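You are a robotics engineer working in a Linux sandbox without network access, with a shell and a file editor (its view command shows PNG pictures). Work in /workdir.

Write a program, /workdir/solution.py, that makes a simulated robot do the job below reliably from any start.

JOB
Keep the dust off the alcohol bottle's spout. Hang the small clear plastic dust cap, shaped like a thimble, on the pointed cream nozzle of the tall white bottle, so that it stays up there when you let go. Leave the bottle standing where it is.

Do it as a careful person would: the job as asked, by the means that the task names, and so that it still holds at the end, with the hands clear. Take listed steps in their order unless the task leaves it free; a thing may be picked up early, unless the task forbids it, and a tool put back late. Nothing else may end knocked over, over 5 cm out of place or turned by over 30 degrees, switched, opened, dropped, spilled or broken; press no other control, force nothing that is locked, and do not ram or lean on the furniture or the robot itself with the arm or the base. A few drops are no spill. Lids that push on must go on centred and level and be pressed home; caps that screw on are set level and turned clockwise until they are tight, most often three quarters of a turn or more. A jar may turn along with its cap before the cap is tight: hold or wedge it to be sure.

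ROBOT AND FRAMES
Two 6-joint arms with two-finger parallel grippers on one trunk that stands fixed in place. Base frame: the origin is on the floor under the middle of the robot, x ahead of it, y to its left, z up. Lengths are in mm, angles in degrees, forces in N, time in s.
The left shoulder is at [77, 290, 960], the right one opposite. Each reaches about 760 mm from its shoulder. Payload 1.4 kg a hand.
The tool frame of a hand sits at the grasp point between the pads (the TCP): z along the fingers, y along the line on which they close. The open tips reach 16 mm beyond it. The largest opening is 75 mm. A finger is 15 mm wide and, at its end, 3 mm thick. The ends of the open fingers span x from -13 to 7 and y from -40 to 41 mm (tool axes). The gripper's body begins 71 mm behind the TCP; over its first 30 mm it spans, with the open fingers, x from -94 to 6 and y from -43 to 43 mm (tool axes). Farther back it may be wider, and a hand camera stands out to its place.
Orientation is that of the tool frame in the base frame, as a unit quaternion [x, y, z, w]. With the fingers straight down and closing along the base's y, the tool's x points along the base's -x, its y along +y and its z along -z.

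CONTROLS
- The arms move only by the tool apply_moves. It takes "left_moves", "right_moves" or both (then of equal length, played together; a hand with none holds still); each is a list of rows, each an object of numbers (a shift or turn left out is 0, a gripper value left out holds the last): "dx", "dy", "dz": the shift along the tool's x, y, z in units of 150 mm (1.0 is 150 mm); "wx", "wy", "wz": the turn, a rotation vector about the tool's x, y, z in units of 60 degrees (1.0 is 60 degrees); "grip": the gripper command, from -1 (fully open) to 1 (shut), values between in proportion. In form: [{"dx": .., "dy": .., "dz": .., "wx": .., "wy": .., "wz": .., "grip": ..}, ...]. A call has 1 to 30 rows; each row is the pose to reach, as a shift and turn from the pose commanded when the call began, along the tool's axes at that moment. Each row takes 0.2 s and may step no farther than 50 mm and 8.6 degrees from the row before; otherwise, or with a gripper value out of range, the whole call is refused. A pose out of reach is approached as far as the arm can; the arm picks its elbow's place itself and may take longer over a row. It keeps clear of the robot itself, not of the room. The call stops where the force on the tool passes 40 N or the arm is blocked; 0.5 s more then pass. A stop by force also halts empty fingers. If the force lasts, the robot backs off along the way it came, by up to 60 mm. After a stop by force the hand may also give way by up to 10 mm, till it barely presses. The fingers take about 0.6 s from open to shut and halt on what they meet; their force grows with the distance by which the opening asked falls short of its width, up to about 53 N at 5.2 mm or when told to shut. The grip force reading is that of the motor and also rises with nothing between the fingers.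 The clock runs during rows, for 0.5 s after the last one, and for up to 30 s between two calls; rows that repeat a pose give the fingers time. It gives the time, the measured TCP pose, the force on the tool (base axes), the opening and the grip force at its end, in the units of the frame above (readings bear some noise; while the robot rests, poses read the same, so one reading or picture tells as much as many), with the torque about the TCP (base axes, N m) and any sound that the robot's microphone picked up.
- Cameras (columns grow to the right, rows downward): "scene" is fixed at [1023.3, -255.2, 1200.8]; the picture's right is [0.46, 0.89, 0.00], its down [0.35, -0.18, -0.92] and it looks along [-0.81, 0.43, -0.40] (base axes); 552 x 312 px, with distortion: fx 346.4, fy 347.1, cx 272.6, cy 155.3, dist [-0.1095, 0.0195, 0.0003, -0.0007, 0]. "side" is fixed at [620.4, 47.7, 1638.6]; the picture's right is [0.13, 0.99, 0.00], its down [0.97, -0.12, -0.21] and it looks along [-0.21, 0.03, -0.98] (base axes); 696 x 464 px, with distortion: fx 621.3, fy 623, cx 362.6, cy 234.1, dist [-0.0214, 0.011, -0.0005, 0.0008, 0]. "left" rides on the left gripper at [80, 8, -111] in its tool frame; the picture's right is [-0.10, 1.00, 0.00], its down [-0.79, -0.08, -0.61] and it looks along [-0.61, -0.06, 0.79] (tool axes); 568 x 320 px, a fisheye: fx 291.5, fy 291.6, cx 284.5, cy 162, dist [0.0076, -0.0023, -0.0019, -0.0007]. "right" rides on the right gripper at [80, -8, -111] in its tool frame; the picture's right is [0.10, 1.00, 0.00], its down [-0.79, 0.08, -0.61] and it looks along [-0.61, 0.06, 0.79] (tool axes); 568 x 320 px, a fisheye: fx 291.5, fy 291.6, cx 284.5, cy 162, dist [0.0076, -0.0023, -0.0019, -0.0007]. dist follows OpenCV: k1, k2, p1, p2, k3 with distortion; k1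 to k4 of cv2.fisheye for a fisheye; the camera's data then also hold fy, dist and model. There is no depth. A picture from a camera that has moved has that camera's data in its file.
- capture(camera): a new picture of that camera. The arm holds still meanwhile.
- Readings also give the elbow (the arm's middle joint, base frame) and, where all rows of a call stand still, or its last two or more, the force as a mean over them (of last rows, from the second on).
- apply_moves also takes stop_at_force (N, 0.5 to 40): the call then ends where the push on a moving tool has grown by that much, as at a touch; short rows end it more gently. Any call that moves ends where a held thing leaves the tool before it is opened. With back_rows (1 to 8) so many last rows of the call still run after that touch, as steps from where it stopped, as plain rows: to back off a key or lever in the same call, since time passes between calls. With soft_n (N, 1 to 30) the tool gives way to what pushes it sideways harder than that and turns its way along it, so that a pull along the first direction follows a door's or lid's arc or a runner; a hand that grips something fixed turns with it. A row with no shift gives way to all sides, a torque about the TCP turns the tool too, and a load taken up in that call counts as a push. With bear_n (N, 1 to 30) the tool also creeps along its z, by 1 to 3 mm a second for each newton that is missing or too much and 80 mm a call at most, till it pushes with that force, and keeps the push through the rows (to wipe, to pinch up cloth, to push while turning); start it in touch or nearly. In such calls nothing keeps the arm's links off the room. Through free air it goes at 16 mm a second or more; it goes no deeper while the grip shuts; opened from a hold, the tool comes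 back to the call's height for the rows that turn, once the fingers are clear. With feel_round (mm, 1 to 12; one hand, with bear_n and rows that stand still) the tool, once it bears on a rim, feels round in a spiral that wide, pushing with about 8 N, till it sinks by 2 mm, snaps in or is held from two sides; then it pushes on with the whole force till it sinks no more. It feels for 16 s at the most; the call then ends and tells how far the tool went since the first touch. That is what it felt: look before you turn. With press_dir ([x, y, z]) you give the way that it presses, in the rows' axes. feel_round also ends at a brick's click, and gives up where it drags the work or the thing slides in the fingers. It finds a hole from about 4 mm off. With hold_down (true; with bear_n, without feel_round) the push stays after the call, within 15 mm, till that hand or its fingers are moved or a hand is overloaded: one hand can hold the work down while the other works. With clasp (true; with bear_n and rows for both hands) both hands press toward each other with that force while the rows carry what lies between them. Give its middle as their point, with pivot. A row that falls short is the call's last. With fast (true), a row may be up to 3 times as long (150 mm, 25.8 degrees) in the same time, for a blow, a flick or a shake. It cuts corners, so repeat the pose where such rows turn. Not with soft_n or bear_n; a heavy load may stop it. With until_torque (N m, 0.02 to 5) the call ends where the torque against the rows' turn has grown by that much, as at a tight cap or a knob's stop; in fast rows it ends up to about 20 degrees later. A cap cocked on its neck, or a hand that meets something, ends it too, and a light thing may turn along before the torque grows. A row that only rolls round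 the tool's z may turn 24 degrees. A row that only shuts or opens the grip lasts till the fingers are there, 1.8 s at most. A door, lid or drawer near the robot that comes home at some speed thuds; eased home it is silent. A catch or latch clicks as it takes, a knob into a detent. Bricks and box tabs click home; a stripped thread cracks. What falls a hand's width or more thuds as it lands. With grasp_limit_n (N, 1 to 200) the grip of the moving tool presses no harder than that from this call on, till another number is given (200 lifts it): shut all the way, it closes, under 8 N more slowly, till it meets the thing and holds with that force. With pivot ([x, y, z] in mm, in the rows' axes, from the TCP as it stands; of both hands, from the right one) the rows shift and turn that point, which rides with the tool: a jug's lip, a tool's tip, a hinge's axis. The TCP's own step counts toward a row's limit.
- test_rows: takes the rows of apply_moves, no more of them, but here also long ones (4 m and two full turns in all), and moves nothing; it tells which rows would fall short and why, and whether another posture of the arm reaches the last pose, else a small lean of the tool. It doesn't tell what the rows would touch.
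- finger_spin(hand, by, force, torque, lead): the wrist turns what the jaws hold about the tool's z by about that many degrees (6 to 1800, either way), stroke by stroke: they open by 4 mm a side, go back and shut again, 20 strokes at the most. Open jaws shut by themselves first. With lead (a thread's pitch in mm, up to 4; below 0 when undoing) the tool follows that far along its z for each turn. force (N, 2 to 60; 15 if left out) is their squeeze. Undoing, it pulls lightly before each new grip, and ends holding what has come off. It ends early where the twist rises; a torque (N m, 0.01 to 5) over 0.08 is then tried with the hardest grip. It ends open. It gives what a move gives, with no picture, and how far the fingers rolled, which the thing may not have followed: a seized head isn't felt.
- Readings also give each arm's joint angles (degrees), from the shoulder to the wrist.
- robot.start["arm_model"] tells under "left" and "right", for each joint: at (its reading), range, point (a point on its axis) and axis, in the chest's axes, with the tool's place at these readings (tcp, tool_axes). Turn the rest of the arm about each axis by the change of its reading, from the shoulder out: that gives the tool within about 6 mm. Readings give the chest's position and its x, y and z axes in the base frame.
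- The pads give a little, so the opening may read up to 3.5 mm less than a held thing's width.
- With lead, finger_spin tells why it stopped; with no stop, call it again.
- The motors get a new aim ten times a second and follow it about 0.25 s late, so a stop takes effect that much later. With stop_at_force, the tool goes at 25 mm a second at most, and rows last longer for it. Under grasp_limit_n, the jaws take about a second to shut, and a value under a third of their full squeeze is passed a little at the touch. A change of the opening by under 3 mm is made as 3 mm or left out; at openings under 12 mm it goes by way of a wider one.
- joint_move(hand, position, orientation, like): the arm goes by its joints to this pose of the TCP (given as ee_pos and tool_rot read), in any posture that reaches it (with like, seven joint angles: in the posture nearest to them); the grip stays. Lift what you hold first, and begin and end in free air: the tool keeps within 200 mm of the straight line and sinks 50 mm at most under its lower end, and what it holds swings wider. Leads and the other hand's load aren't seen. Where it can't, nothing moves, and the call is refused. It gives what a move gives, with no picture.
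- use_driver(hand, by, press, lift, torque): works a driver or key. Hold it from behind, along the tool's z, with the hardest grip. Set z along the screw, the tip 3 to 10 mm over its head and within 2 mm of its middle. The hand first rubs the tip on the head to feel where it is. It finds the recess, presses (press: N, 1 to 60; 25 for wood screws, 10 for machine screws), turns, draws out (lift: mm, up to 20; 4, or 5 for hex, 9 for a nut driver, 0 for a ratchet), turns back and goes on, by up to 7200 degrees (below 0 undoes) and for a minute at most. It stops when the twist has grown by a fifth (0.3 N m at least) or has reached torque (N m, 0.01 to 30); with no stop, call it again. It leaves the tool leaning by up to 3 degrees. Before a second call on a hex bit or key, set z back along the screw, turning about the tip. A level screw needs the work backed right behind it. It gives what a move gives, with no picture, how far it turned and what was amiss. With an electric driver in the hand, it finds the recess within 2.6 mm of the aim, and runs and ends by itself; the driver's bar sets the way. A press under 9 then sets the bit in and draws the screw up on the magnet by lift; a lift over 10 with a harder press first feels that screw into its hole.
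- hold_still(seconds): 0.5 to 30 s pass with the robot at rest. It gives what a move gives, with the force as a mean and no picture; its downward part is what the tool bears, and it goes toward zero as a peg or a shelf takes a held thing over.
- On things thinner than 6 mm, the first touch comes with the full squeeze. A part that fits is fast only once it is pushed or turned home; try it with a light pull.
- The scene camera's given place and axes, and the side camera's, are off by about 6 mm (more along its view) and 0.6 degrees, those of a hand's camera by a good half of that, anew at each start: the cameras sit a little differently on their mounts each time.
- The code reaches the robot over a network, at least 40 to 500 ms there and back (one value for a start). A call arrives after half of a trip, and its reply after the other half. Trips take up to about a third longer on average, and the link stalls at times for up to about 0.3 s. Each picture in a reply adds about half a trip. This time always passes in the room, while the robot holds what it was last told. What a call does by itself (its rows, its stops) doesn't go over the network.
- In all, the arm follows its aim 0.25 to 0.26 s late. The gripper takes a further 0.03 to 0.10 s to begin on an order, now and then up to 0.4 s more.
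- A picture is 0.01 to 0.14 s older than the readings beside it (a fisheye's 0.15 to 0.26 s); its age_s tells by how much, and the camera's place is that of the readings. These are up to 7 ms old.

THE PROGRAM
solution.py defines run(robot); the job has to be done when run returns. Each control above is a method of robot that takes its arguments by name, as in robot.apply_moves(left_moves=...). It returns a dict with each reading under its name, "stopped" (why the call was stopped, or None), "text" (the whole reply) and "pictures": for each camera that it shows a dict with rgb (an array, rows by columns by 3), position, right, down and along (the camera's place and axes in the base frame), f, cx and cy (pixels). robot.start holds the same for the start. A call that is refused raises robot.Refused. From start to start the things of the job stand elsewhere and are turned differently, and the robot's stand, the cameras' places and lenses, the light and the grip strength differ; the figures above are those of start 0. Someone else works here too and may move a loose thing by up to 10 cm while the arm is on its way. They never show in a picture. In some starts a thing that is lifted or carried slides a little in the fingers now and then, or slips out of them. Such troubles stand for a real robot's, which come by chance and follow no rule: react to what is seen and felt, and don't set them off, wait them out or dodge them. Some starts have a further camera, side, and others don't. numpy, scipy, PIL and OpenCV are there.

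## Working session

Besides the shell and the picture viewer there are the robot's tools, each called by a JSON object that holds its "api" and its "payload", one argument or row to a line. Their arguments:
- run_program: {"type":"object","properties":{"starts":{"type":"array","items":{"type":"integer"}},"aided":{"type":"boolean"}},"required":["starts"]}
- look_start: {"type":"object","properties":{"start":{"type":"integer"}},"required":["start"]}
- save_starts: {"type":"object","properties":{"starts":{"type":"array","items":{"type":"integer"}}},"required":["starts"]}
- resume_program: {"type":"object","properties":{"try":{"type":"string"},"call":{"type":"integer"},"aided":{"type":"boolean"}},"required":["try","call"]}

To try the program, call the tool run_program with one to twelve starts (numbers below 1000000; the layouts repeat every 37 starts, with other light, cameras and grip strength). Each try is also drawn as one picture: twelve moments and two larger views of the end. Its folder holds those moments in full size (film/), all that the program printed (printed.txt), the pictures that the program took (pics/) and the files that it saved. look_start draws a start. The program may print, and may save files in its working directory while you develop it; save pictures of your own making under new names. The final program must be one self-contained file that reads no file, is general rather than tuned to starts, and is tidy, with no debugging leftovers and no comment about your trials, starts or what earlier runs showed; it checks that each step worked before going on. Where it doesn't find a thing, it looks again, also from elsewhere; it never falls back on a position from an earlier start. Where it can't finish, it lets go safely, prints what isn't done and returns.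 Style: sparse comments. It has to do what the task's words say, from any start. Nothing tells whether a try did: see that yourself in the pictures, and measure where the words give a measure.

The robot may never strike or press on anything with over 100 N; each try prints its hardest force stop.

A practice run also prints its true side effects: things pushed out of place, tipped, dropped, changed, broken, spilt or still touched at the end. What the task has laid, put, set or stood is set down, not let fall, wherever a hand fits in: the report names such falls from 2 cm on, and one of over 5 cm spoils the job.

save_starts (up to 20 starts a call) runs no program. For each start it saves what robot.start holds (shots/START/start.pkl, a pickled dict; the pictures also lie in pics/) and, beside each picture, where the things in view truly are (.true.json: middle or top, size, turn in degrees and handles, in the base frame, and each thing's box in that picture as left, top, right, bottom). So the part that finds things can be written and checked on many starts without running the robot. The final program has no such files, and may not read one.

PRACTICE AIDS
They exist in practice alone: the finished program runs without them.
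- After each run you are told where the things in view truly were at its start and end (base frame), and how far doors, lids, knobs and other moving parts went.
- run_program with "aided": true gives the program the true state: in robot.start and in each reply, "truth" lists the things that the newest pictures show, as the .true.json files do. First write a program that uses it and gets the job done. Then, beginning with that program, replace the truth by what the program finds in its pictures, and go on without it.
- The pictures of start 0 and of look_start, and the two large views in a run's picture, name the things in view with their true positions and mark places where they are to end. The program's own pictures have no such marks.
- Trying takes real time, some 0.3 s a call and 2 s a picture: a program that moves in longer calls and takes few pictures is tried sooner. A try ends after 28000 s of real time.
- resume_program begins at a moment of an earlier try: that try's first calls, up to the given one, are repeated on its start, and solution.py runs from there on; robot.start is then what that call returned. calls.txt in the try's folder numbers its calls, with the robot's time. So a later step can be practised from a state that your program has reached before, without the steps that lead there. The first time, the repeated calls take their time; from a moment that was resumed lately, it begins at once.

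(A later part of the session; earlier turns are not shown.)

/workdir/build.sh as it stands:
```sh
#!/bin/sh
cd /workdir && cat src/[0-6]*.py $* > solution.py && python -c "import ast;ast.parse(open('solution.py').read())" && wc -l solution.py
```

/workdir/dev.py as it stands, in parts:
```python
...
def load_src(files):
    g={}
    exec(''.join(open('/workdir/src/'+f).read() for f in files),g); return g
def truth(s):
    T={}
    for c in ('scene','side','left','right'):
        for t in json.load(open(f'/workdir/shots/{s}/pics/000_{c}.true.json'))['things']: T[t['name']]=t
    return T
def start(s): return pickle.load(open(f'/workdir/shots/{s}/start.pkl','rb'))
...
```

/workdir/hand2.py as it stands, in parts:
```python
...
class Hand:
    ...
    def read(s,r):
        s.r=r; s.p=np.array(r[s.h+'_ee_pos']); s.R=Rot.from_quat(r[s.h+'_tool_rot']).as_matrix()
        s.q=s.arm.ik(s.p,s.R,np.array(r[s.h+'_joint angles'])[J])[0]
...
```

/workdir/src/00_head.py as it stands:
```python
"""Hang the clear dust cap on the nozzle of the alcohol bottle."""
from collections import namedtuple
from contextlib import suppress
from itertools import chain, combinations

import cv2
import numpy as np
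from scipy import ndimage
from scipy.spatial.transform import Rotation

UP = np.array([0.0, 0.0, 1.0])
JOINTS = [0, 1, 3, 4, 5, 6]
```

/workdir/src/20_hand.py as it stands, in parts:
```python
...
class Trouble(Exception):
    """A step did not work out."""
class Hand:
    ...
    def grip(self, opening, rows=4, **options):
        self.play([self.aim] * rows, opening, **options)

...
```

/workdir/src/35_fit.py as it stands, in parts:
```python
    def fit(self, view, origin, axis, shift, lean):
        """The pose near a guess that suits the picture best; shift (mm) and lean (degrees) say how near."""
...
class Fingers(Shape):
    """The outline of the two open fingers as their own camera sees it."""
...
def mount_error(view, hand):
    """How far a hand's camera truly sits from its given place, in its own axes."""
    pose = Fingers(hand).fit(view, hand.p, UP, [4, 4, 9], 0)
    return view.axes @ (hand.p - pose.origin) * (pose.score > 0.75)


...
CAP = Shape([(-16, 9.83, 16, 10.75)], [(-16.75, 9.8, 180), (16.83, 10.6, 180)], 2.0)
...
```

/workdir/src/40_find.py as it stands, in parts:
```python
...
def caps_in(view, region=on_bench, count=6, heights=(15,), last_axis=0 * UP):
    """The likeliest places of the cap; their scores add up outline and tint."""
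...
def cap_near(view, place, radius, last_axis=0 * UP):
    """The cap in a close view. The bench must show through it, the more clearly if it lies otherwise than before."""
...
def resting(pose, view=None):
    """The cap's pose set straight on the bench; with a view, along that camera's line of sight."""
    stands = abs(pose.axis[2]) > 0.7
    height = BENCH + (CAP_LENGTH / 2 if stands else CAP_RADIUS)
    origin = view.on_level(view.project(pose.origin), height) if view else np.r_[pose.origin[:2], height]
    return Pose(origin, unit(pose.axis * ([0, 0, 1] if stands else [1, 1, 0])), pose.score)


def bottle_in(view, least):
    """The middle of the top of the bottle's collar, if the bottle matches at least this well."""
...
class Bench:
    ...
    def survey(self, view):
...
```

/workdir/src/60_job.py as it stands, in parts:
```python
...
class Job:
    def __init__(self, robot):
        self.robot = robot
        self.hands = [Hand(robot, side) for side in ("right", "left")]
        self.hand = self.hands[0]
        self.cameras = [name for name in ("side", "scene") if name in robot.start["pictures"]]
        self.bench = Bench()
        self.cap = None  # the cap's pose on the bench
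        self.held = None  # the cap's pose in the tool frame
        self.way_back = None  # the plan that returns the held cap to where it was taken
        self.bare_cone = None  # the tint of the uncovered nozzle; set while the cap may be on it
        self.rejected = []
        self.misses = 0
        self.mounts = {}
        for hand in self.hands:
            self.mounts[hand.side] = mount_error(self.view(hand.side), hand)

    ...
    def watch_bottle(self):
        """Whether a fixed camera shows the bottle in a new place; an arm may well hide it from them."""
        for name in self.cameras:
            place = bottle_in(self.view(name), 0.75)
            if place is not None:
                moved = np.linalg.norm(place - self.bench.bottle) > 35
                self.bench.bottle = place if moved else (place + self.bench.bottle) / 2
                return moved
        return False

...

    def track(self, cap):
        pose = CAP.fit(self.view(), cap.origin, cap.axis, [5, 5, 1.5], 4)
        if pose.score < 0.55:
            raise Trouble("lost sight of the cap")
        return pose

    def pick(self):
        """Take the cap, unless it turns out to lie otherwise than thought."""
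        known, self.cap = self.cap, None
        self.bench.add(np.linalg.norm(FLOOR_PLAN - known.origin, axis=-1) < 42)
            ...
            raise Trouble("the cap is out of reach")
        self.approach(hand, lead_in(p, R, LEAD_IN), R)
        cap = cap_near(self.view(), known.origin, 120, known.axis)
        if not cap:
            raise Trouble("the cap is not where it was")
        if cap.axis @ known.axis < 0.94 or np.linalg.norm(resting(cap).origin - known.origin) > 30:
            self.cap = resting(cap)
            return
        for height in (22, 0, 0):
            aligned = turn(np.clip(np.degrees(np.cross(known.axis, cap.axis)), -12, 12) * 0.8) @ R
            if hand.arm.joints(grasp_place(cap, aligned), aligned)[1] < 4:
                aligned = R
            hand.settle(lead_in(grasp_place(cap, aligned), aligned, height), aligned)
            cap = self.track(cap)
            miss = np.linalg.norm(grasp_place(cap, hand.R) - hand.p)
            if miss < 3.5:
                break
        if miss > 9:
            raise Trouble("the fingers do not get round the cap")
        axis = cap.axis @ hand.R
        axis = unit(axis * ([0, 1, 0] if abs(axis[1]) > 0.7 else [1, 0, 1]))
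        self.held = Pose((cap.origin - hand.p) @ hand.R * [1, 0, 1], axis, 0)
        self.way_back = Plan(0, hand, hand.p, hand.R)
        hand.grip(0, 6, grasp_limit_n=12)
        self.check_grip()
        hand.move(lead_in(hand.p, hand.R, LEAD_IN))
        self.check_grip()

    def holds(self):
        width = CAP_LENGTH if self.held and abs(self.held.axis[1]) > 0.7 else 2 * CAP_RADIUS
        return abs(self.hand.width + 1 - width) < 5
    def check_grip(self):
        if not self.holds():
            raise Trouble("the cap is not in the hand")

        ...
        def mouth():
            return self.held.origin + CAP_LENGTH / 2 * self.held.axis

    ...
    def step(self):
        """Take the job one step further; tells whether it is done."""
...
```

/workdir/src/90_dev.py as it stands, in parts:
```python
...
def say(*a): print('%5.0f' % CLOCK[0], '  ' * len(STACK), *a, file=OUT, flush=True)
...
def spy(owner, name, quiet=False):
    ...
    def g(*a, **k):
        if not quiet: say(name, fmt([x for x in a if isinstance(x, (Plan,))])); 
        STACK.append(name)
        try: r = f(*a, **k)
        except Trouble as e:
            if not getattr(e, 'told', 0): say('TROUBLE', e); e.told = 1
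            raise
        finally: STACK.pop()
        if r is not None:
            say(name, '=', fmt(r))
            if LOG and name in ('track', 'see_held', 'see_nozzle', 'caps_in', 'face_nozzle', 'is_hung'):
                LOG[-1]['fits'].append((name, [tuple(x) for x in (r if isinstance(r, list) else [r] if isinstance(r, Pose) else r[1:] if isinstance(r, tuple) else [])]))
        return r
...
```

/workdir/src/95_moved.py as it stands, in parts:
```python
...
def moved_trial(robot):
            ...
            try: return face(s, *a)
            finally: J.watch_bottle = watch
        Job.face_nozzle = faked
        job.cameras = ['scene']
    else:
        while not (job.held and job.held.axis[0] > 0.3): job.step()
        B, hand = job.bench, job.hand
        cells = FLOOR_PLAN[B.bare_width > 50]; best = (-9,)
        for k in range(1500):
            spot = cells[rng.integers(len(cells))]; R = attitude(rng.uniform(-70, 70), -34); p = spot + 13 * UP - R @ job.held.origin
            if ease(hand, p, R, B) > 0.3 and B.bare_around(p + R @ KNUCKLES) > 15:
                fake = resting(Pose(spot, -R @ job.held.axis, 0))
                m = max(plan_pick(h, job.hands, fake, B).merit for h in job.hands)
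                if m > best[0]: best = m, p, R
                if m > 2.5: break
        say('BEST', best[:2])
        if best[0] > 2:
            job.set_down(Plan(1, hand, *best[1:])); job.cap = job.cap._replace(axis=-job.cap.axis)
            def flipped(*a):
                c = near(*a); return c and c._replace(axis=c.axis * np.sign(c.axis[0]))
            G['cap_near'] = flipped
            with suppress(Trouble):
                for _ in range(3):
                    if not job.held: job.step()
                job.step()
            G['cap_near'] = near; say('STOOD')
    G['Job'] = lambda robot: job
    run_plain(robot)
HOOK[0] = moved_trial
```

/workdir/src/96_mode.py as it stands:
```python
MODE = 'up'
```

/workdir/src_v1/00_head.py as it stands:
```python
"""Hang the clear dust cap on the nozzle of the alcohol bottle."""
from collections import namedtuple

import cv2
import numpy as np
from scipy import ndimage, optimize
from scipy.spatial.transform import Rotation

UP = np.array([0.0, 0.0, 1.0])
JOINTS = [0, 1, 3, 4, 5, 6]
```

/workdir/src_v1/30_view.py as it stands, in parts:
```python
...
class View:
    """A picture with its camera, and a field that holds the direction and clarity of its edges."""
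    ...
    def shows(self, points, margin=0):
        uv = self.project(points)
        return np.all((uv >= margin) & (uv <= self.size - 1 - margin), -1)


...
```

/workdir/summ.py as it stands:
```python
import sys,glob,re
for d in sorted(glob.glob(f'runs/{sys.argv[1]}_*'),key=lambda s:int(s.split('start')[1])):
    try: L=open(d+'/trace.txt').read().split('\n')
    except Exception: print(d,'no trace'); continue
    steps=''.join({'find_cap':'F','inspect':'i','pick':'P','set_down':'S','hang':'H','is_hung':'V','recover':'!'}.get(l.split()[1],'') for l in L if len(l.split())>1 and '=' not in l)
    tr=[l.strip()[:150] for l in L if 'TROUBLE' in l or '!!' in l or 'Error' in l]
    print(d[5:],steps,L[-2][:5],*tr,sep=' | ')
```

View /workdir/view/a.png

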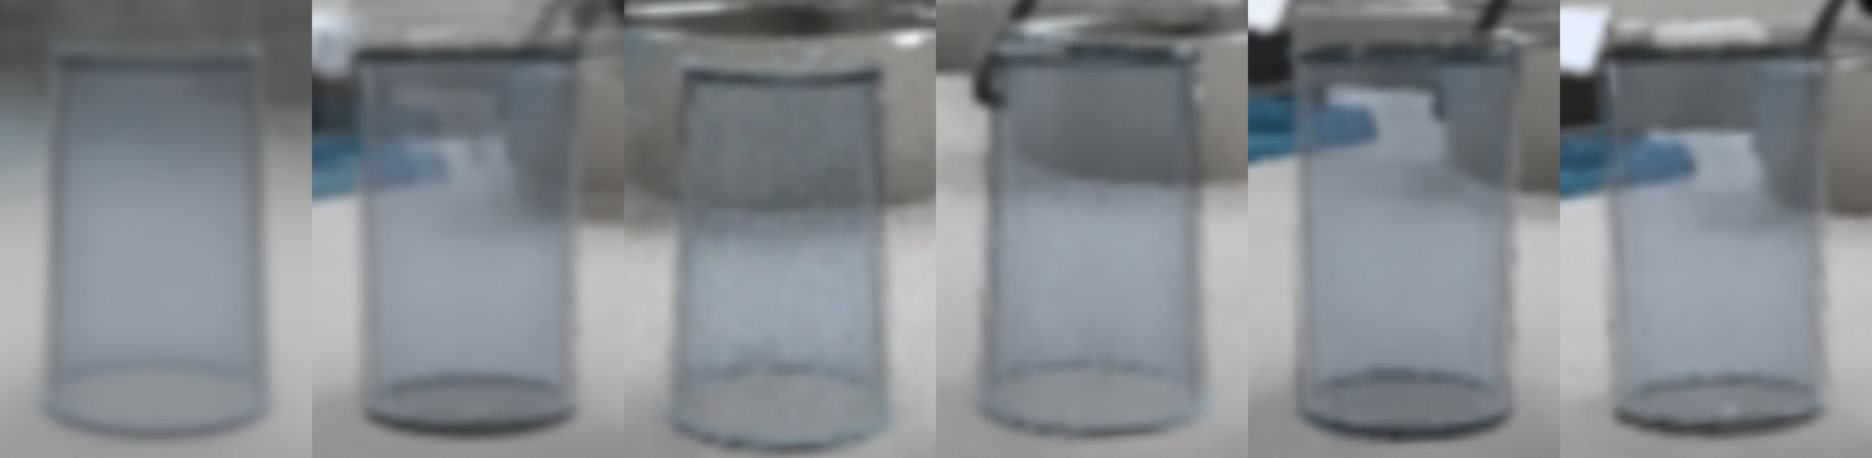

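```bash
cd /workdir; python - <<'E'
s=open('src/60_job.py').read()
s=s.replace('''    def track(self, cap):
        pose = CAP.fit(self.view(), cap.origin, cap.axis, [5, 5, 1.5], 4)
        if pose.score < 0.55:
            raise Trouble("lost sight of the cap")
        return pose
''','''    def track(self, cap):
        """The cap in a new picture, and by how much it suits this better than when turned end for end."""
        view = self.view()
        pose = CAP.fit(view, cap.origin, cap.axis, [5, 5, 1.5], 4)
        if pose.score < 0.55:
            raise Trouble("lost sight of the cap")
        ahead, turned = (CAP.fit(view, pose.origin, way * pose.axis, [1.5, 1.5, 8], 4) for way in (1, -1))
        return pose, ahead.score - turned.score + 0.05 * pose.axis[2]
''')
s=s.replace('''        for height in (22, 0, 0):
''','''        leads = []
        for height in (22, 0, 0):
''')
s=s.replace('''            cap = self.track(cap)
''','''            cap, lead = self.track(cap)
            leads.append(lead)
''')
s=s.replace('''        hand.grip(0, 6, grasp_limit_n=12)
        self.check_grip()
''','''        hand.grip(0, 6, grasp_limit_n=12)
        self.check_grip()
        # The cap tapers, so the jaws stand wider if they have it by the end with the mouth.
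        wider = (hand.width - 20.8) * (-1 if cap.axis[2] > 0.7 else 1)
        if abs(axis[1]) < 0.7 and np.mean(leads) - 0.1 * wider < -0.03:
            self.held = self.held._replace(axis=-axis)
''')
open('src/60_job.py','w').write(s)
s=open('src/90_dev.py').read()
s=s.replace("r[1:] if isinstance(r, tuple) else []","[x for x in r if isinstance(x, Pose)] if isinstance(r, tuple) else []")
open('src/90_dev.py','w').write(s)
E
./build.sh src/90_dev.py src/95_moved.py src/96_mode.py; grep -n "def pick" -A48 src/60_job.py
```

```text
1159 solution.py
151:    def pick(self):
152-        """Take the cap, unless it turns out to lie otherwise than thought."""
153-        known, self.cap = self.cap, None
154-        self.bench.add(np.linalg.norm(FLOOR_PLAN - known.origin, axis=-1) < 42)
155-        plans = [plan_pick(hand, self.hands, known, self.bench) for hand in self.hands]
156-        merit, hand, p, R = max(plans, key=lambda plan: plan.merit + 0.1 * (plan.hand is self.hand))
157-        if merit < 0:
158-            for view in self.surveys():
159-                self.bench.survey(view)
160-            raise Trouble("the cap is out of reach")
161-        self.approach(hand, lead_in(p, R, LEAD_IN), R)
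162-        cap = cap_near(self.view(), known.origin, 120, known.axis)
163-        if not cap:
164-            raise Trouble("the cap is not where it was")
165-        if cap.axis @ known.axis < 0.94 or np.linalg.norm(resting(cap).origin - known.origin) > 30:
166-            self.cap = resting(cap)
167-            return
168-        leads = []
169-        for height in (22, 0, 0):
170-            aligned = turn(np.clip(np.degrees(np.cross(known.axis, cap.axis)), -12, 12) * 0.8) @ R
171-            if hand.arm.joints(grasp_place(cap, aligned), aligned)[1] < 4:
172-                aligned = R
173-            hand.settle(lead_in(grasp_place(cap, aligned), aligned, height), aligned)
174-            cap, lead = self.track(cap)
175-            leads.append(lead)
176-            miss = np.linalg.norm(grasp_place(cap, hand.R) - hand.p)
177-            if miss < 3.5:
178-                break
179-        if miss > 9:
180-            raise Trouble("the fingers do not get round the cap")
181-        axis = cap.axis @ hand.R
182-        axis = unit(axis * ([0, 1, 0] if abs(axis[1]) > 0.7 else [1, 0, 1]))
183-        self.held = Pose((cap.origin - hand.p) @ hand.R * [1, 0, 1], axis, 0)
184-        self.way_back = Plan(0, hand, hand.p, hand.R)
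185-        hand.grip(0, 6, grasp_limit_n=12)
186-        self.check_grip()
187-        # The cap tapers, so the jaws stand wider if they have it by the end with the mouth.
188-        wider = (hand.width - 20.8) * (-1 if cap.axis[2] > 0.7 else 1)
189-        if abs(axis[1]) < 0.7 and np.mean(leads) - 0.1 * wider < -0.03:
190-            self.held = self.held._replace(axis=-axis)
191-        hand.move(lead_in(hand.p, hand.R, LEAD_IN))
192-        self.check_grip()
193-
194-    def holds(self):
195-        width = CAP_LENGTH if self.held and abs(self.held.axis[1]) > 0.7 else 2 * CAP_RADIUS
196-        return abs(self.hand.width + 1 - width) < 5
197-
198-    def check_grip(self):
199-        if not self.holds():
```

```bash
cd /workdir; python - <<'E'
s=open('src/95_moved.py').read()
s=s.replace("""                    if not job.held: job.step()
                job.step()
""","""                    if not job.held: job.step()
                say('CAUGHT' if job.held.axis[0] > 0 else 'MISSED')
                if job.held.axis[0] > 0: job.held = job.held._replace(axis=-job.held.axis)
                job.step()
""").replace("rng.uniform(-70, 70), -34","rng.uniform(-100, 100), -34").replace("range(1500)","range(4000)")
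open('src/95_moved.py','w').write(s)
E
./build.sh src/90_dev.py src/95_moved.py src/96_mode.py
```

```text
1161 solution.py
```

{"api": "run_program", "payload": {
  "starts": [170453,45452,660454,380455,77456],
  "aided": true
}}

```text
start 170453: the program ran to its end; ended at 346 s after 155 calls; force stops 0; side effects: none; picture: runs/025_start170453/film.png
truly, at the start (base frame, mm): clear dust cap middle [537.0, -70.0, 761.0], turned -90.0 degrees; alcohol bottle cap middle [583.0, 97.0, 868.0], turned 59.0 degrees; stencil case middle [462.0, 200.0, 754.0], turned -90.0 degrees; grey screwdriver middle [478.0, 293.0, 761.0], turned 125.0 degrees; flux syringe cap middle [479.0, 260.0, 762.0], turned 118.0 degrees; plastic pry pick middle [495.0, 200.0, 753.0], turned -90.0 degrees; earpiece speaker middle [504.0, 248.0, 754.0], turned -89.0 degrees; flux syringe middle [512.0, 278.0, 762.0], turned 118.0 degrees; alcohol bottle middle [583.0, 97.0, 806.0], turned 59.0 degrees; phone battery middle [567.0, 220.0, 760.0], turned -91.0 degrees; used wick piece middle [501.0, 336.0, 753.0], turned -90.0 degrees; toothbrush middle [475.0, 367.0, 758.0], turned 129.0 degrees; opened phone middle [579.0, 218.0, 757.0], turned -91.0 degrees; flex cable middle [583.0, 289.0, 755.0], turned -90.0 degrees; charging board middle [577.0, 314.0, 754.0], turned -90.0 degrees; steel spatula middle [558.0, 357.0, 755.0], turned 128.0 degrees
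truly, at the end (base frame, mm): clear dust cap middle [582.0, 97.0, 879.0], turned -145.0 degrees; alcohol bottle cap middle [583.0, 97.0, 868.0], turned 59.0 degrees; toothbrush middle [475.0, 367.0, 758.0], turned 129.0 degrees; grey screwdriver middle [478.0, 293.0, 761.0], turned 125.0 degrees; flux syringe cap middle [479.0, 260.0, 762.0], turned 118.0 degrees; used wick piece middle [501.0, 336.0, 753.0], turned -90.0 degrees; soldering iron middle [421.0, 555.0, 764.0], turned 180.0 degrees; flux syringe middle [512.0, 278.0, 762.0], turned 118.0 degrees; stencil case middle [462.0, 200.0, 754.0], turned -90.0 degrees; phone main board middle [495.0, 512.0, 773.0], turned -64.0 degrees; earpiece speaker middle [504.0, 248.0, 754.0], turned -89.0 degrees; zoom knob middle [472.0, 677.0, 997.0], turned to 0.0 degrees (shut 0.0, open 270.0); crumpled tissue middle [550.0, 390.0, 760.0]; board holder middle [510.0, 523.0, 769.0], turned -64.0 degrees; steel spatula middle [558.0, 357.0, 755.0], turned 128.0 degrees; plastic pry pick middle [495.0, 200.0, 753.0], turned -90.0 degrees
truly, parts that move: ring light thumbscrew turns from 0 (shut) to 360 (open) degrees: -0 at the start, -0 to -0 on the way, -0 at the end; zoom knob turns from 0 (shut) to 270 (open) degrees: 0 at the start, 0 to 0 on the way, 0 at the end; plate temperature dial turns from 0 (shut) to 270 (open) degrees: 0 at the start, 0 to 0 on the way, 0 at the end; preheating plate switch turns from 0 (shut) to 44 (open) degrees: -0 at the start, -0 to -0 on the way, -0 at the end; tweezers arm turns from 0 (shut) to 3 (open) degrees: -0 at the start, -0 to -0 on the way, -0 at the end; holder jaw slides from -3 (shut) to 8 (open) mm: -0.1 at the start, -0.1 to -0.1 on the way, -0.1 at the end
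The cap hangs on the nozzle.

start 45452: the program ran to its end; ended at 355 s after 145 calls; force stops 0; side effects: none; picture: runs/025_start45452/film.png
truly, at the start (base frame, mm): clear dust cap middle [537.0, -20.0, 761.0], turned -90.0 degrees; alcohol bottle cap middle [476.0, 135.0, 868.0], turned -100.0 degrees; alcohol bottle middle [476.0, 135.0, 806.0], turned -100.0 degrees; stencil case middle [462.0, 250.0, 754.0], turned -90.0 degrees; grey screwdriver middle [479.0, 343.0, 761.0], turned 125.0 degrees; plastic pry pick middle [495.0, 250.0, 753.0], turned -90.0 degrees; flux syringe cap middle [479.0, 310.0, 762.0], turned 118.0 degrees; earpiece speaker middle [504.0, 298.0, 754.0], turned -89.0 degrees; flux syringe middle [512.0, 328.0, 762.0], turned 118.0 degrees; phone battery middle [567.0, 270.0, 760.0], turned -91.0 degrees; used wick piece middle [501.0, 386.0, 753.0], turned -90.0 degrees; toothbrush middle [475.0, 417.0, 758.0], turned 129.0 degrees; opened phone middle [579.0, 268.0, 757.0], turned -91.0 degrees; flex cable middle [583.0, 339.0, 755.0], turned -90.0 degrees; charging board middle [577.0, 364.0, 754.0], turned -90.0 degrees; steel spatula middle [558.0, 407.0, 755.0], turned 128.0 degrees
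truly, at the end (base frame, mm): clear dust cap middle [476.0, 135.0, 879.0], turned -76.0 degrees; alcohol bottle cap middle [476.0, 135.0, 868.0], turned -100.0 degrees; grey screwdriver middle [479.0, 343.0, 761.0], turned 125.0 degrees; toothbrush middle [475.0, 417.0, 758.0], turned 129.0 degrees; flux syringe cap middle [479.0, 310.0, 762.0], turned 118.0 degrees; stencil case middle [462.0, 250.0, 754.0], turned -90.0 degrees; used wick piece middle [501.0, 386.0, 753.0], turned -90.0 degrees; flux syringe middle [512.0, 328.0, 762.0], turned 118.0 degrees; earpiece speaker middle [504.0, 298.0, 754.0], turned -89.0 degrees; plastic pry pick middle [495.0, 250.0, 753.0], turned -90.0 degrees; soldering iron middle [421.0, 605.0, 764.0], turned 180.0 degrees; alcohol bottle middle [476.0, 135.0, 806.0], turned -100.0 degrees; crumpled tissue middle [550.0, 440.0, 760.0]; steel spatula middle [558.0, 407.0, 755.0], turned 128.0 degrees; phone main board middle [495.0, 562.0, 773.0], turned -64.0 degrees; charging board middle [577.0, 364.0, 754.0], turned -90.0 degrees
truly, parts that move: plate temperature dial turns from 0 (shut) to 270 (open) degrees: 0 at the start, 0 to 0 on the way, 0 at the end; preheating plate switch turns from 0 (shut) to 44 (open) degrees: -0 at the start, -0 to -0 on the way, -0 at the end
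The cap hangs on the nozzle.

start 660454: the program ran to its end; ended at 391 s after 150 calls; force stops 0; side effects: none; picture: runs/025_start660454/film.png
truly, at the start (base frame, mm): clear dust cap middle [587.0, -70.0, 761.0], turned -90.0 degrees; alcohol bottle cap middle [523.0, 31.0, 868.0], turned 96.0 degrees; alcohol bottle middle [523.0, 31.0, 806.0], turned 96.0 degrees; stencil case middle [512.0, 200.0, 754.0], turned -90.0 degrees; plastic pry pick middle [545.0, 200.0, 753.0], turned -90.0 degrees; grey screwdriver middle [528.0, 293.0, 761.0], turned 125.0 degrees; flux syringe cap middle [529.0, 260.0, 762.0], turned 118.0 degrees; earpiece speaker middle [554.0, 248.0, 754.0], turned -89.0 degrees; flux syringe middle [562.0, 278.0, 762.0], turned 118.0 degrees
truly, at the end (base frame, mm): clear dust cap middle [523.0, 31.0, 879.0], turned -157.0 degrees; alcohol bottle cap middle [523.0, 31.0, 868.0], turned 96.0 degrees; grey screwdriver middle [528.0, 293.0, 761.0], turned 125.0 degrees; toothbrush middle [525.0, 367.0, 758.0], turned 129.0 degrees; soldering iron middle [471.0, 555.0, 764.0], turned 180.0 degrees; flux syringe cap middle [529.0, 260.0, 762.0], turned 118.0 degrees; used wick piece middle [551.0, 336.0, 753.0], turned -90.0 degrees; stencil case middle [512.0, 200.0, 754.0], turned -90.0 degrees; ring light thumbscrew middle [538.0, 657.0, 971.0], turned to -0.0 degrees (shut 0.0, open 360.0); flux syringe middle [562.0, 278.0, 762.0], turned 118.0 degrees; zoom knob middle [522.0, 677.0, 997.0], turned to 0.0 degrees (shut 0.0, open 270.0); phone main board middle [545.0, 512.0, 773.0], turned -64.0 degrees; earpiece speaker middle [554.0, 248.0, 754.0], turned -89.0 degrees; board holder middle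 [560.0, 523.0, 769.0], turned -64.0 degrees; soldering iron cord middle [491.0, 445.0, 687.0]; plastic pry pick middle [545.0, 200.0, 753.0], turned -90.0 degrees
truly, parts that move: ring light thumbscrew turns from 0 (shut) to 360 (open) degrees: -0 at the start, -0 to -0 on the way, -0 at the end; zoom knob turns from 0 (shut) to 270 (open) degrees: 0 at the start, 0 to 0 on the way, 0 at the end; plate temperature dial turns from 0 (shut) to 270 (open) degrees: 0 at the start, 0 to 0 on the way, 0 at the end; preheating plate switch turns from 0 (shut) to 44 (open) degrees: -0 at the start, -0 to -0 on the way, -0 at the end; tweezers arm turns from 0 (shut) to 3 (open) degrees: -0 at the start, -0 to -0 on the way, -0 at the end
The cap hangs on the nozzle.

start 380455: the program ran to its end; ended at 154 s after 61 calls; force stops 0; side effects: none; picture: runs/025_start380455/film.png
truly, at the start (base frame, mm): clear dust cap middle [637.0, -20.0, 761.0], turned -90.0 degrees; alcohol bottle cap middle [601.0, 130.0, 868.0], turned 169.0 degrees; alcohol bottle middle [601.0, 130.0, 806.0], turned 169.0 degrees; stencil case middle [562.0, 250.0, 754.0], turned -90.0 degrees; grey screwdriver middle [578.0, 343.0, 761.0], turned 125.0 degrees; flux syringe cap middle [579.0, 310.0, 762.0], turned 118.0 degrees; plastic pry pick middle [595.0, 250.0, 753.0], turned -90.0 degrees; earpiece speaker middle [604.0, 298.0, 754.0], turned -89.0 degrees; flux syringe middle [612.0, 328.0, 762.0], turned 118.0 degrees
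truly, at the end (base frame, mm): clear dust cap middle [601.0, 130.0, 879.0], turned -175.0 degrees; alcohol bottle cap middle [601.0, 130.0, 868.0], turned 169.0 degrees; grey screwdriver middle [578.0, 343.0, 761.0], turned 125.0 degrees; flux syringe cap middle [579.0, 310.0, 762.0], turned 118.0 degrees; toothbrush middle [575.0, 417.0, 758.0], turned 129.0 degrees; stencil case middle [562.0, 250.0, 754.0], turned -90.0 degrees; used wick piece middle [601.0, 386.0, 753.0], turned -90.0 degrees; flux syringe middle [612.0, 328.0, 762.0], turned 118.0 degrees; earpiece speaker middle [604.0, 298.0, 754.0], turned -89.0 degrees; soldering iron middle [521.0, 605.0, 764.0], turned 180.0 degrees; plastic pry pick middle [595.0, 250.0, 753.0], turned -90.0 degrees; soldering iron cord middle [541.0, 495.0, 687.0]; phone main board middle [595.0, 562.0, 773.0], turned -64.0 degrees; alcohol bottle middle [601.0, 130.0, 806.0], turned 169.0 degrees; crumpled tissue middle [650.0, 440.0, 760.0]; steel spatula middle [658.0, 407.0, 755.0], turned 128.0 degrees
truly, parts that move: plate temperature dial turns from 0 (shut) to 270 (open) degrees: 0 at the start, 0 to 0 on the way, 0 at the end; preheating plate switch turns from 0 (shut) to 44 (open) degrees: -0 at the start, -0 to -0 on the way, -0 at the end; tweezers arm turns from 0 (shut) to 3 (open) degrees: -0 at the start, -0 to -0 on the way, -0 at the end
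The cap hangs on the nozzle.

start 77456: the program ran to its end; ended at 377 s after 154 calls; force stops 0; side effects: none; picture: runs/025_start77456/film.png
truly, at the start (base frame, mm): clear dust cap middle [537.0, -120.0, 761.0], turned -90.0 degrees; alcohol bottle cap middle [570.0, 0.0, 868.0], turned 137.0 degrees; stencil case middle [462.0, 150.0, 754.0], turned -90.0 degrees; grey screwdriver middle [479.0, 243.0, 761.0], turned 125.0 degrees; flux syringe cap middle [479.0, 210.0, 762.0], turned 118.0 degrees; plastic pry pick middle [495.0, 150.0, 753.0], turned -90.0 degrees; earpiece speaker middle [504.0, 198.0, 754.0], turned -89.0 degrees; alcohol bottle middle [570.0, 0.0, 806.0], turned 137.0 degrees; flux syringe middle [512.0, 228.0, 762.0], turned 118.0 degrees; toothbrush middle [475.0, 317.0, 758.0], turned 129.0 degrees; used wick piece middle [501.0, 286.0, 753.0], turned -90.0 degrees; phone battery middle [567.0, 170.0, 760.0], turned -91.0 degrees; opened phone middle [579.0, 168.0, 757.0], turned -91.0 degrees; steel dipping dish middle [655.0, -110.0, 764.0], turned -90.0 degrees; flex cable middle [583.0, 239.0, 755.0], turned -90.0 degrees; steel spatula middle [558.0, 307.0, 755.0], turned 128.0 degrees
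truly, at the end (base frame, mm): clear dust cap middle [571.0, 0.0, 879.0], turned -162.0 degrees; alcohol bottle cap middle [570.0, 0.0, 868.0], turned 137.0 degrees; ring light thumbscrew middle [489.0, 607.0, 971.0], turned to -0.0 degrees (shut 0.0, open 360.0); soldering iron middle [421.0, 505.0, 764.0], turned 180.0 degrees; toothbrush middle [475.0, 317.0, 758.0], turned 129.0 degrees; phone main board middle [495.0, 462.0, 773.0], turned -64.0 degrees; grey screwdriver middle [479.0, 243.0, 761.0], turned 125.0 degrees; board holder middle [510.0, 473.0, 769.0], turned -64.0 degrees; used wick piece middle [501.0, 286.0, 753.0], turned -90.0 degrees; microscope head middle [512.0, 650.0, 1048.0], slid to -0.0 (shut -20.0, open 20.0); holder jaw middle [522.0, 479.0, 771.0], slid to -0.1 (shut -3.0, open 8.0); flux syringe cap middle [479.0, 210.0, 762.0], turned 118.0 degrees; solder wick spool middle [461.0, 555.0, 764.0], turned -90.0 degrees; crumpled tissue middle [550.0, 340.0, 760.0]; flux syringe middle [512.0, 228.0, 762.0], turned 118.0 degrees; soldering iron cord middle [441.0, 395.0, 687.0]
truly, parts that move: ring light thumbscrew turns from 0 (shut) to 360 (open) degrees: -0 at the start, -0 to -0 on the way, -0 at the end; microscope head slides from -20 (shut) to 20 (open) mm: -0 at the start, -0 to -0 on the way, -0 at the end; holder jaw slides from -3 (shut) to 8 (open) mm: -0.1 at the start, -0.1 to -0.1 on the way, -0.1 at the end; plate temperature dial turns from 0 (shut) to 270 (open) degrees: 0 at the start, 0 to 0 on the way, 0 at the end; preheating plate switch turns from 0 (shut) to 44 (open) degrees: -0 at the start, -0 to -0 on the way, -0 at the end; zoom knob turns from 0 (shut) to 270 (open) degrees: 0 at the start, 0 to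 0 on the way, 0 at the end; tweezers arm turns from 0 (shut) to 3 (open) degrees: -0 at the start, -0 to -0 on the way, -0 at the end
The cap hangs on the nozzle.
```

```bash
cd /workdir; python summ.py 025 | cut -c1-400; for d in runs/025_*; do echo $d; grep "CAUGHT\|MISSED\|STOOD\|BEST" $d/trace.txt | cut -c1-80; awk '/STOOD/{f=1} f' $d/trace.txt | grep "cap_near\|track =\|grip \|right\] .*T cap" | head -9 | cut -c1-120 | sed 's/bot .*//; s/   */ /g'; done
```

```text
025_start45452 | FiPSPSPSPPSPSPHV |   347
025_start77456 | FiPSPSPSPSPSPHV |   368
025_start170453 | FiPSPSPSPPSPSPHV |   340
025_start380455 | FiPSPHV |   146
025_start660454 | FiPSPSPSPPSPSPHV |   383
runs/025_start170453
   91  BEST (np.float64(2.5859399876972007), array([496.4, -77.7, 771.1]))
  147  CAUGHT
  166  STOOD
 174 cap_near = Pose([521. -36.1 771.2] [-0.02, 0.0, 1.0] 1.73)
 191 [33 right] [485.8, -56.6, 836.8] 48.4 T cap ([524.0, -40.0, 767.0], 0, -142.0) 
 191 cap_near = Pose([524.4 -38.9 773. ] [-0.07, 0.01, 1.0] 1.46)
 198 [34 right] [505.3, -50.0, 805.1] 48.4 T cap ([524.0, -40.0, 767.0], 0, -142.0) 
 198 track = Pose([522.4 -37.1 772.6] [-0.08, -0.01, 1.0] 0.87) 0.07491809063898264
 202 [35 right] [516.8, -40.7, 781.1] 48.4 T cap ([524.0, -40.0, 767.0], 0, -142.0) 
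 202 track = Pose([520.9 -37.6 772. ] [-0.06, -0.03, 1.0] 0.67) 0.038163538443232246
 206 grip 21.6 Pose([3.5 0. 9.8] [-0.71, -0.0, -0.71] 0.00)
 207 grip 21.6 Pose([3.5 0. 9.8] [-0.71, -0.0, -0.71] 0.00)
runs/025_start380455
  112  BEST (-9,)
runs/025_start45452
   94  BEST (np.float64(2.865323589037552), array([ 468.3, -136.7,  771.9]))
  159  CAUGHT
  178  STOOD
 186 [30 right] [449.2, -101.5, 835.1] 47.5 T cap ([489.0, -95.0, 767.0], 0, -65.0) 
 186 cap_near = Pose([483.7 -97.5 767. ] [-0.03, -0.01, 1.0] 1.63)
 193 [33 right] [443.9, -114.5, 826.0] 47.5 T cap ([489.0, -95.0, 767.0], 0, -65.0) 
 193 cap_near = Pose([484.1 -99.5 766.8] [-0.02, 0.0, 1.0] 1.60)
 201 [34 right] [463.9, -108.4, 798.2] 47.5 T cap ([489.0, -95.0, 767.0], 0, -65.0) 
 201 track = Pose([484.8 -97.4 765.5] [-0.07, -0.03, 1.0] 0.99) 0.09230479939887155
 206 [35 right] [479.2, -100.5, 774.2] 47.5 T cap ([489.0, -95.0, 767.0], 0, -65.0) 
 206 track = Pose([486.3 -95.7 764.8] [-0.06, -0.01, 1.0] 0.85) 0.05048363460674771
 210 grip 21.7 Pose([ 1.4 0. 12.6] [-0.71, 0.0, -0.71] 0.00)
runs/025_start660454
  100  BEST (np.float64(2.3044067502705494), array([ 512.8, -153.6,  773.3]))
  186  MISSED
  206  STOOD
 214 [29 right] [519.0, -121.5, 829.0] 47.6 T cap ([556.0, -150.0, 761.0], 88, 45.0) 
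 214 cap_near = Pose([ 547.9 -145.2 759.5] [-0.73, 0.68, 0.07] 1.35)
 229 [33 right] [521.8, -176.3, 826.4] 47.6 T cap ([556.0, -150.0, 761.0], 88, 45.0) 
 229 cap_near = Pose([ 551.9 -156.1 758.2] [-0.68, 0.74, 0.04] 1.81)
 237 [34 right] [536.2, -171.5, 786.0] 47.6 T cap ([556.0, -150.0, 761.0], 88, 45.0) 
 237 track = Pose([ 553. -156. 757.8] [-0.67, 0.74, 0.04] 1.00) 0.10487790310326825
 245 [35 right] [547.9, -160.1, 764.8] 47.6 T cap ([556.0, -150.0, 761.0], 88, 45.0) 
 245 track = Pose([ 554.8 -154.5 757.2] [-0.68, 0.73, 0.03] 0.80) -0.05564983828515823
 249 grip 33.9 Pose([-0.7 -0. 11.6] [0.0, 1.0, -0.0] 0.00)
runs/025_start77456
   98  BEST (np.float64(2.5199677344460296), array([ 486.9, -167.4,  772.1]))
  174  CAUGHT
  192  STOOD
 201 [29 right] [472.7, -143.5, 833.1] 48.2 T cap ([513.0, -141.0, 767.0], 0, -78.0) 
 201 cap_near = Pose([ 511.9 -144.2 755.9] [0.02, -0.0, -1.0] 1.49)
 212 [30 right] [492.5, -152.0, 788.0] 48.2 T cap ([513.0, -141.0, 767.0], 0, -78.0) 
 212 track = Pose([ 512.7 -144.4 756.9] [0.01, -0.03, -1.0] 0.87) -0.014838442251575226
 217 [31 right] [506.2, -145.9, 766.2] 48.2 T cap ([513.0, -141.0, 767.0], 0, -78.0) 
 217 track = Pose([ 515.6 -142.9 756.7] [0.01, -0.02, -1.0] 0.88) -0.01809863641607448
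 221 [32 right] [510.9, -144.0, 767.3] 48.2 T cap ([513.0, -141.0, 767.0], 0, -78.0) 
 221 track = Pose([ 517.1 -143.1 756.9] [0.0, -0.02, -1.0] 0.85) -0.01960957760092638
 225 grip 21.4 Pose([ 3.1 -0. 11.7] [0.71, 0.0, 0.7] 0.00)
```

```bash
cd /workdir; ./build.sh src/90_dev.py
```

```text
1115 solution.py
```

{"api": "save_starts", "payload": {
  "starts": [1013,5077,12345,33391,48203,91117,123457,200003,287651,345679,401111,456791,555557,600011,678913,700001,789017,850009,912347,999983]
}}

```text
shots/1013: start.pkl, pics/000_scene.true.json, pics/000_right.true.json, pics/000_left.true.json, pics/000_side.true.json
shots/5077: start.pkl, pics/000_scene.true.json, pics/000_right.true.json, pics/000_left.true.json, pics/000_side.true.json
shots/12345: start.pkl, pics/000_scene.true.json, pics/000_right.true.json, pics/000_left.true.json, pics/000_side.true.json
shots/33391: start.pkl, pics/000_scene.true.json, pics/000_right.true.json, pics/000_left.true.json, pics/000_side.true.json
shots/48203: start.pkl, pics/000_scene.true.json, pics/000_right.true.json, pics/000_left.true.json, pics/000_side.true.json
shots/91117: start.pkl, pics/000_scene.true.json, pics/000_right.true.json, pics/000_left.true.json, pics/000_side.true.json
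shots/123457: start.pkl, pics/000_scene.true.json, pics/000_right.true.json, pics/000_left.true.json, pics/000_side.true.json
shots/200003: start.pkl, pics/000_scene.true.json, pics/000_right.true.json, pics/000_left.true.json, pics/000_side.true.json
shots/287651: start.pkl, pics/000_scene.true.json, pics/000_right.true.json, pics/000_left.true.json, pics/000_side.true.json
shots/345679: start.pkl, pics/000_scene.true.json, pics/000_right.true.json, pics/000_left.true.json, pics/000_side.true.json
shots/401111: start.pkl, pics/000_scene.true.json, pics/000_right.true.json, pics/000_left.true.json, pics/000_side.true.json
shots/456791: start.pkl, pics/000_scene.true.json, pics/000_right.true.json, pics/000_left.true.json, pics/000_side.true.json
shots/555557: start.pkl, pics/000_scene.true.json, pics/000_right.true.json, pics/000_left.true.json, pics/000_side.true.json
shots/600011: start.pkl, pics/000_scene.true.json, pics/000_right.true.json, pics/000_left.true.json, pics/000_side.true.json
shots/678913: start.pkl, pics/000_scene.true.json, pics/000_right.true.json, pics/000_left.true.json, pics/000_side.true.json
shots/700001: start.pkl, pics/000_scene.true.json, pics/000_right.true.json, pics/000_left.true.json, pics/000_side.true.json
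shots/789017: start.pkl, pics/000_scene.true.json, pics/000_right.true.json, pics/000_left.true.json, pics/000_side.true.json
shots/850009: start.pkl, pics/000_scene.true.json, pics/000_right.true.json, pics/000_left.true.json, pics/000_side.true.json
shots/912347: start.pkl, pics/000_scene.true.json, pics/000_right.true.json, pics/000_left.true.json, pics/000_side.true.json
shots/999983: start.pkl, pics/000_scene.true.json, pics/000_right.true.json, pics/000_left.true.json, pics/000_side.true.json
```

```bash
cd /workdir; export OMP_NUM_THREADS=1; cat > t_new.py <<'E'
from dev import *
globals().update(load_src(['00_head.py','10_arm.py','20_hand.py','30_view.py','35_fit.py','40_find.py']))
np.set_printoptions(precision=0,suppress=True,linewidth=200)
class R: pass
for s in [1013, 5077, 12345, 33391, 48203, 91117, 123457, 200003, 287651, 345679, 401111, 456791, 555557, 600011, 678913, 700001, 789017, 850009, 912347, 999983]:
    S=start(s); T=truth(s); r=R(); r.start=S; out=[s]
    cap=np.array(T['clear dust cap'].get('centre',T['clear dust cap'].get('middle'))); bot=np.array(T['alcohol bottle cap']['centre'])
    for c in('scene','side'):
        v=View(S['pictures'][c]); b=bottle_in(v,0.75); b2=bottle_in(v,0.5) if b is None else None
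        C=[resting(p,v) for p in caps_in(v)]; k=[i for i,p in enumerate(C) if np.linalg.norm(p.origin-cap)<45]
        out+=[c,'bot','%.0f'%np.linalg.norm((b-bot)[:2]) if b is not None else 'weak %s'%(b2 is not None and round(np.linalg.norm((b2-bot)[:2]))),'cap',('#%d %.2f'%(k[0],C[k[0]].score)) if k else 'none (%.2f)'%C[0].score,'|']
    for side in('right','left'):
        h=Hand(r,side); v=View(S['pictures'][side]); f=Fingers(h).fit(v,h.p,UP,[4,4,9],0); out+=['%.2f'%f.score,mount_error(v,h)]
    print(*out)
E
python t_new.py
cat > src/97_scene.py <<'E'


# ---- experiment: no side camera
_init = Job.__init__
def init(s, robot):
    _init(s, robot); s.cameras = ['scene']
Job.__init__ = init
E
./build.sh src/90_dev.py src/97_scene.py
```

```text
1013 scene bot 9 cap #0 1.65 | side bot 4 cap #0 1.61 | 1.12 [ 2.  1. -3.] 1.15 [-2.  0.  7.]
5077 scene bot 11 cap #0 1.54 | side bot 3 cap #0 1.83 | 1.12 [1. 2. 7.] 1.16 [2. 1. 1.]
12345 scene bot 6 cap #0 1.58 | side bot 5 cap #0 1.70 | 1.10 [4. 1. 4.] 1.09 [-1. -3. -0.]
33391 scene bot 9 cap #0 1.61 | side bot weak 7 cap #0 1.52 | 1.17 [-0.  1. -0.] 1.15 [-0. -2.  2.]
48203 scene bot 8 cap #0 1.53 | side bot 4 cap #0 1.75 | 1.24 [ 1.  1. -4.] 1.14 [ 1. -4. -1.]
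91117 scene bot 10 cap #0 1.52 | side bot 2 cap #0 1.70 | 1.17 [-4.  0.  5.] 1.15 [-1.  2. -5.]
123457 scene bot 28 cap #0 1.44 | side bot 11 cap #0 1.64 | 1.22 [ 1.  3. -4.] 1.09 [-0. -0. -1.]
200003 scene bot 4 cap #0 1.21 | side bot 4 cap #0 1.62 | 1.25 [ 1. -1.  5.] 1.14 [-0. -2. -4.]
287651 scene bot 24 cap #0 1.58 | side bot 0 cap #0 1.78 | 1.26 [-1.  0.  1.] 1.09 [ 0.  3. -5.]
345679 scene bot weak 37 cap #0 1.48 | side bot 6 cap #0 1.70 | 1.22 [ 2. -0. -2.] 1.06 [ 2. -1. -4.]
401111 scene bot 21 cap #0 1.56 | side bot 3 cap #0 1.77 | 1.25 [-3.  1.  3.] 1.14 [1. 1. 4.]
456791 scene bot 6 cap #0 1.56 | side bot 8 cap #0 1.78 | 1.19 [-1. -1. -5.] 1.14 [-0. -3. -8.]
555557 scene bot 8 cap #0 1.38 | side bot 3 cap #0 1.48 | 1.21 [ 1. -6.  1.] 1.14 [-3. -4. -1.]
600011 scene bot weak 16 cap #0 1.53 | side bot 6 cap #0 1.57 | 1.19 [-4.  1.  0.] 1.16 [ 1. -2. -0.]
678913 scene bot 7 cap #0 1.52 | side bot 2 cap #0 1.55 | 1.13 [-1.  2. -3.] 1.10 [-3.  6.  6.]
700001 scene bot 3 cap #0 1.52 | side bot 2 cap #0 1.56 | 1.09 [-0.  0. -1.] 1.10 [-1.  3. -2.]
789017 scene bot 10 cap #0 1.50 | side bot 8 cap #0 1.80 | 1.23 [-1. -1.  1.] 1.13 [-4.  1. -0.]
850009 scene bot 6 cap #0 1.41 | side bot 10 cap #0 1.60 | 1.23 [ 3.  1. -1.] 1.19 [-1. -0. -3.]
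912347 scene bot 11 cap #0 1.57 | side bot 10 cap #0 1.36 | 1.07 [ 5.  0. -5.] 1.17 [3. 3. 3.]
999983 scene bot 7 cap #0 1.57 | side bot 6 cap #0 1.70 | 1.17 [-0. -2.  2.] 1.14 [-3.  0.  2.]
1122 solution.py
```

```bash
cd /workdir; export OMP_NUM_THREADS=1; cat > t_hb.py <<'E'
from dev import *
globals().update(load_src(['00_head.py','10_arm.py','30_view.py','35_fit.py','40_find.py']))
np.set_printoptions(precision=0,suppress=True,linewidth=200)
for d in sorted(sum([glob.glob(f'runs/0{k}_*') for k in (18,19,21,22,25)],[])):
    L=pickle.load(open(d+'/log.pkl','rb'))
    e=[e for e in L if 'inspect' in e['stack'] and e['cam'] in('left','right')][0]; v=View(e['pic'])
    bot=[x['bot'] for x in L if x['bot']][0]['centre']; t=time.time()
    r=[(th,bottle_in(v,th)) for th in (0.75,0.6,0.45)]; r=[x for x in r if x[1] is not None]
    c=dict(e['fits'])['caps_in'][0][0]
    print(d[5:],'collar shown',v.shows(np.array(bot)),(r[0][0],(r[0][1]-bot)[:2]) if r else None,'cap err',(c-e['cap']['centre']) if e['cap'] else '')
E
python t_hb.py
```

```text
018_start410 collar shown True (0.75, array([9., 7.])) cap err [ 8.  5. 13.]
018_start411 collar shown True (0.75, array([6., 1.])) cap err [-2. -4.  6.]
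018_start412 collar shown True (0.75, array([10., 19.])) cap err [-2.  1. 20.]
018_start413 collar shown True (0.45, array([20.,  8.])) cap err [-3.  1.  5.]
018_start414 collar shown True (0.75, array([-3., -3.])) cap err [ 3. -1. -1.]
018_start415 collar shown True (0.75, array([ 1., -5.])) cap err [-4. -8.  6.]
019_start420 collar shown True (0.75, array([-6.,  4.])) cap err [-8. -3.  9.]
019_start421 collar shown True (0.45, array([34., 31.])) cap err [ 1.  1. 11.]
019_start422 collar shown True (0.6, array([-7., -7.])) cap err [ -8. -10.   7.]
019_start423 collar shown True (0.75, array([2., 0.])) cap err [-3. -5.  8.]
019_start424 collar shown True (0.75, array([-6., -3.])) cap err [-1. -1. 10.]
019_start425 collar shown True (0.75, array([ 7., -4.])) cap err [-5. -9.  8.]
021_start250444 collar shown True (0.45, array([-5., -1.])) cap err [-7. -6. 10.]
021_start500440 collar shown True (0.45, array([-14., -10.])) cap err [-12. -13.   9.]
021_start612441 collar shown True None cap err [-2. -2. 11.]
021_start733442 collar shown True None cap err [-10. -10.   9.]
021_start904443 collar shown True (0.6, array([-12.,  -7.])) cap err [-12. -11.   7.]
021_start99445 collar shown True (0.75, array([10., 13.])) cap err [-6. -0. 14.]
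022_start404 collar shown True (0.6, array([0., 3.])) cap err [-8. -5.  6.]
022_start414 collar shown True (0.75, array([-1., -3.])) cap err [-7. -4.  8.]
022_start500440 collar shown True (0.45, array([-14., -11.])) cap err [-6. -8.  5.]
022_start733442 collar shown True None cap err [-3. -5.  7.]
025_start170453 collar shown True (0.45, array([  31., -133.])) cap err [-2. -1. 13.]
025_start380455 collar shown True (0.75, array([ 2., 10.])) cap err [-6. -3.  9.]
025_start45452 collar shown True (0.75, array([3., 4.])) cap err [-6. -4.  8.]
025_start660454 collar shown True (0.75, array([ 0., -4.])) cap err [-11.  -5.   7.]
025_start77456 collar shown True (0.6, array([-10.,  -3.])) cap err [-8. -9.  5.]
```

```bash
cd /workdir; python - <<'E'
s=open('src/60_job.py').read()
s=s.replace('''                moved = np.linalg.norm(place - self.bench.bottle) > 35
                self.bench.bottle = place if moved else (place + self.bench.bottle) / 2
                return moved
''','''                before, self.bottle_seen[name] = self.bottle_seen.get(name), place
                moved = all(np.linalg.norm(place - old) > 32 for old in (before, self.bench.bottle) if old is not None)
                if moved:
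                    self.bench.bottle = place
                return moved
''')
s=s.replace('''        self.rejected = []
''','''        self.bottle_seen = {}  # where each fixed camera last showed the bottle
        self.rejected = []
''')
s=s.replace('''            view = self.view()
            self.bench.survey(view)
            cap = cap_near(view, place, 160)
''','''            view = self.view()
            bottle = bottle_in(view, 0.6)
            if bottle is not None and np.linalg.norm(bottle - self.bench.bottle) < 60:
                self.bench.bottle = (bottle + self.bench.bottle) / 2
            self.bench.survey(view)
            cap = cap_near(view, place, 160)
''')
open('src/60_job.py','w').write(s)
E
./build.sh src/90_dev.py src/97_scene.py
```

```text
1128 solution.py
```

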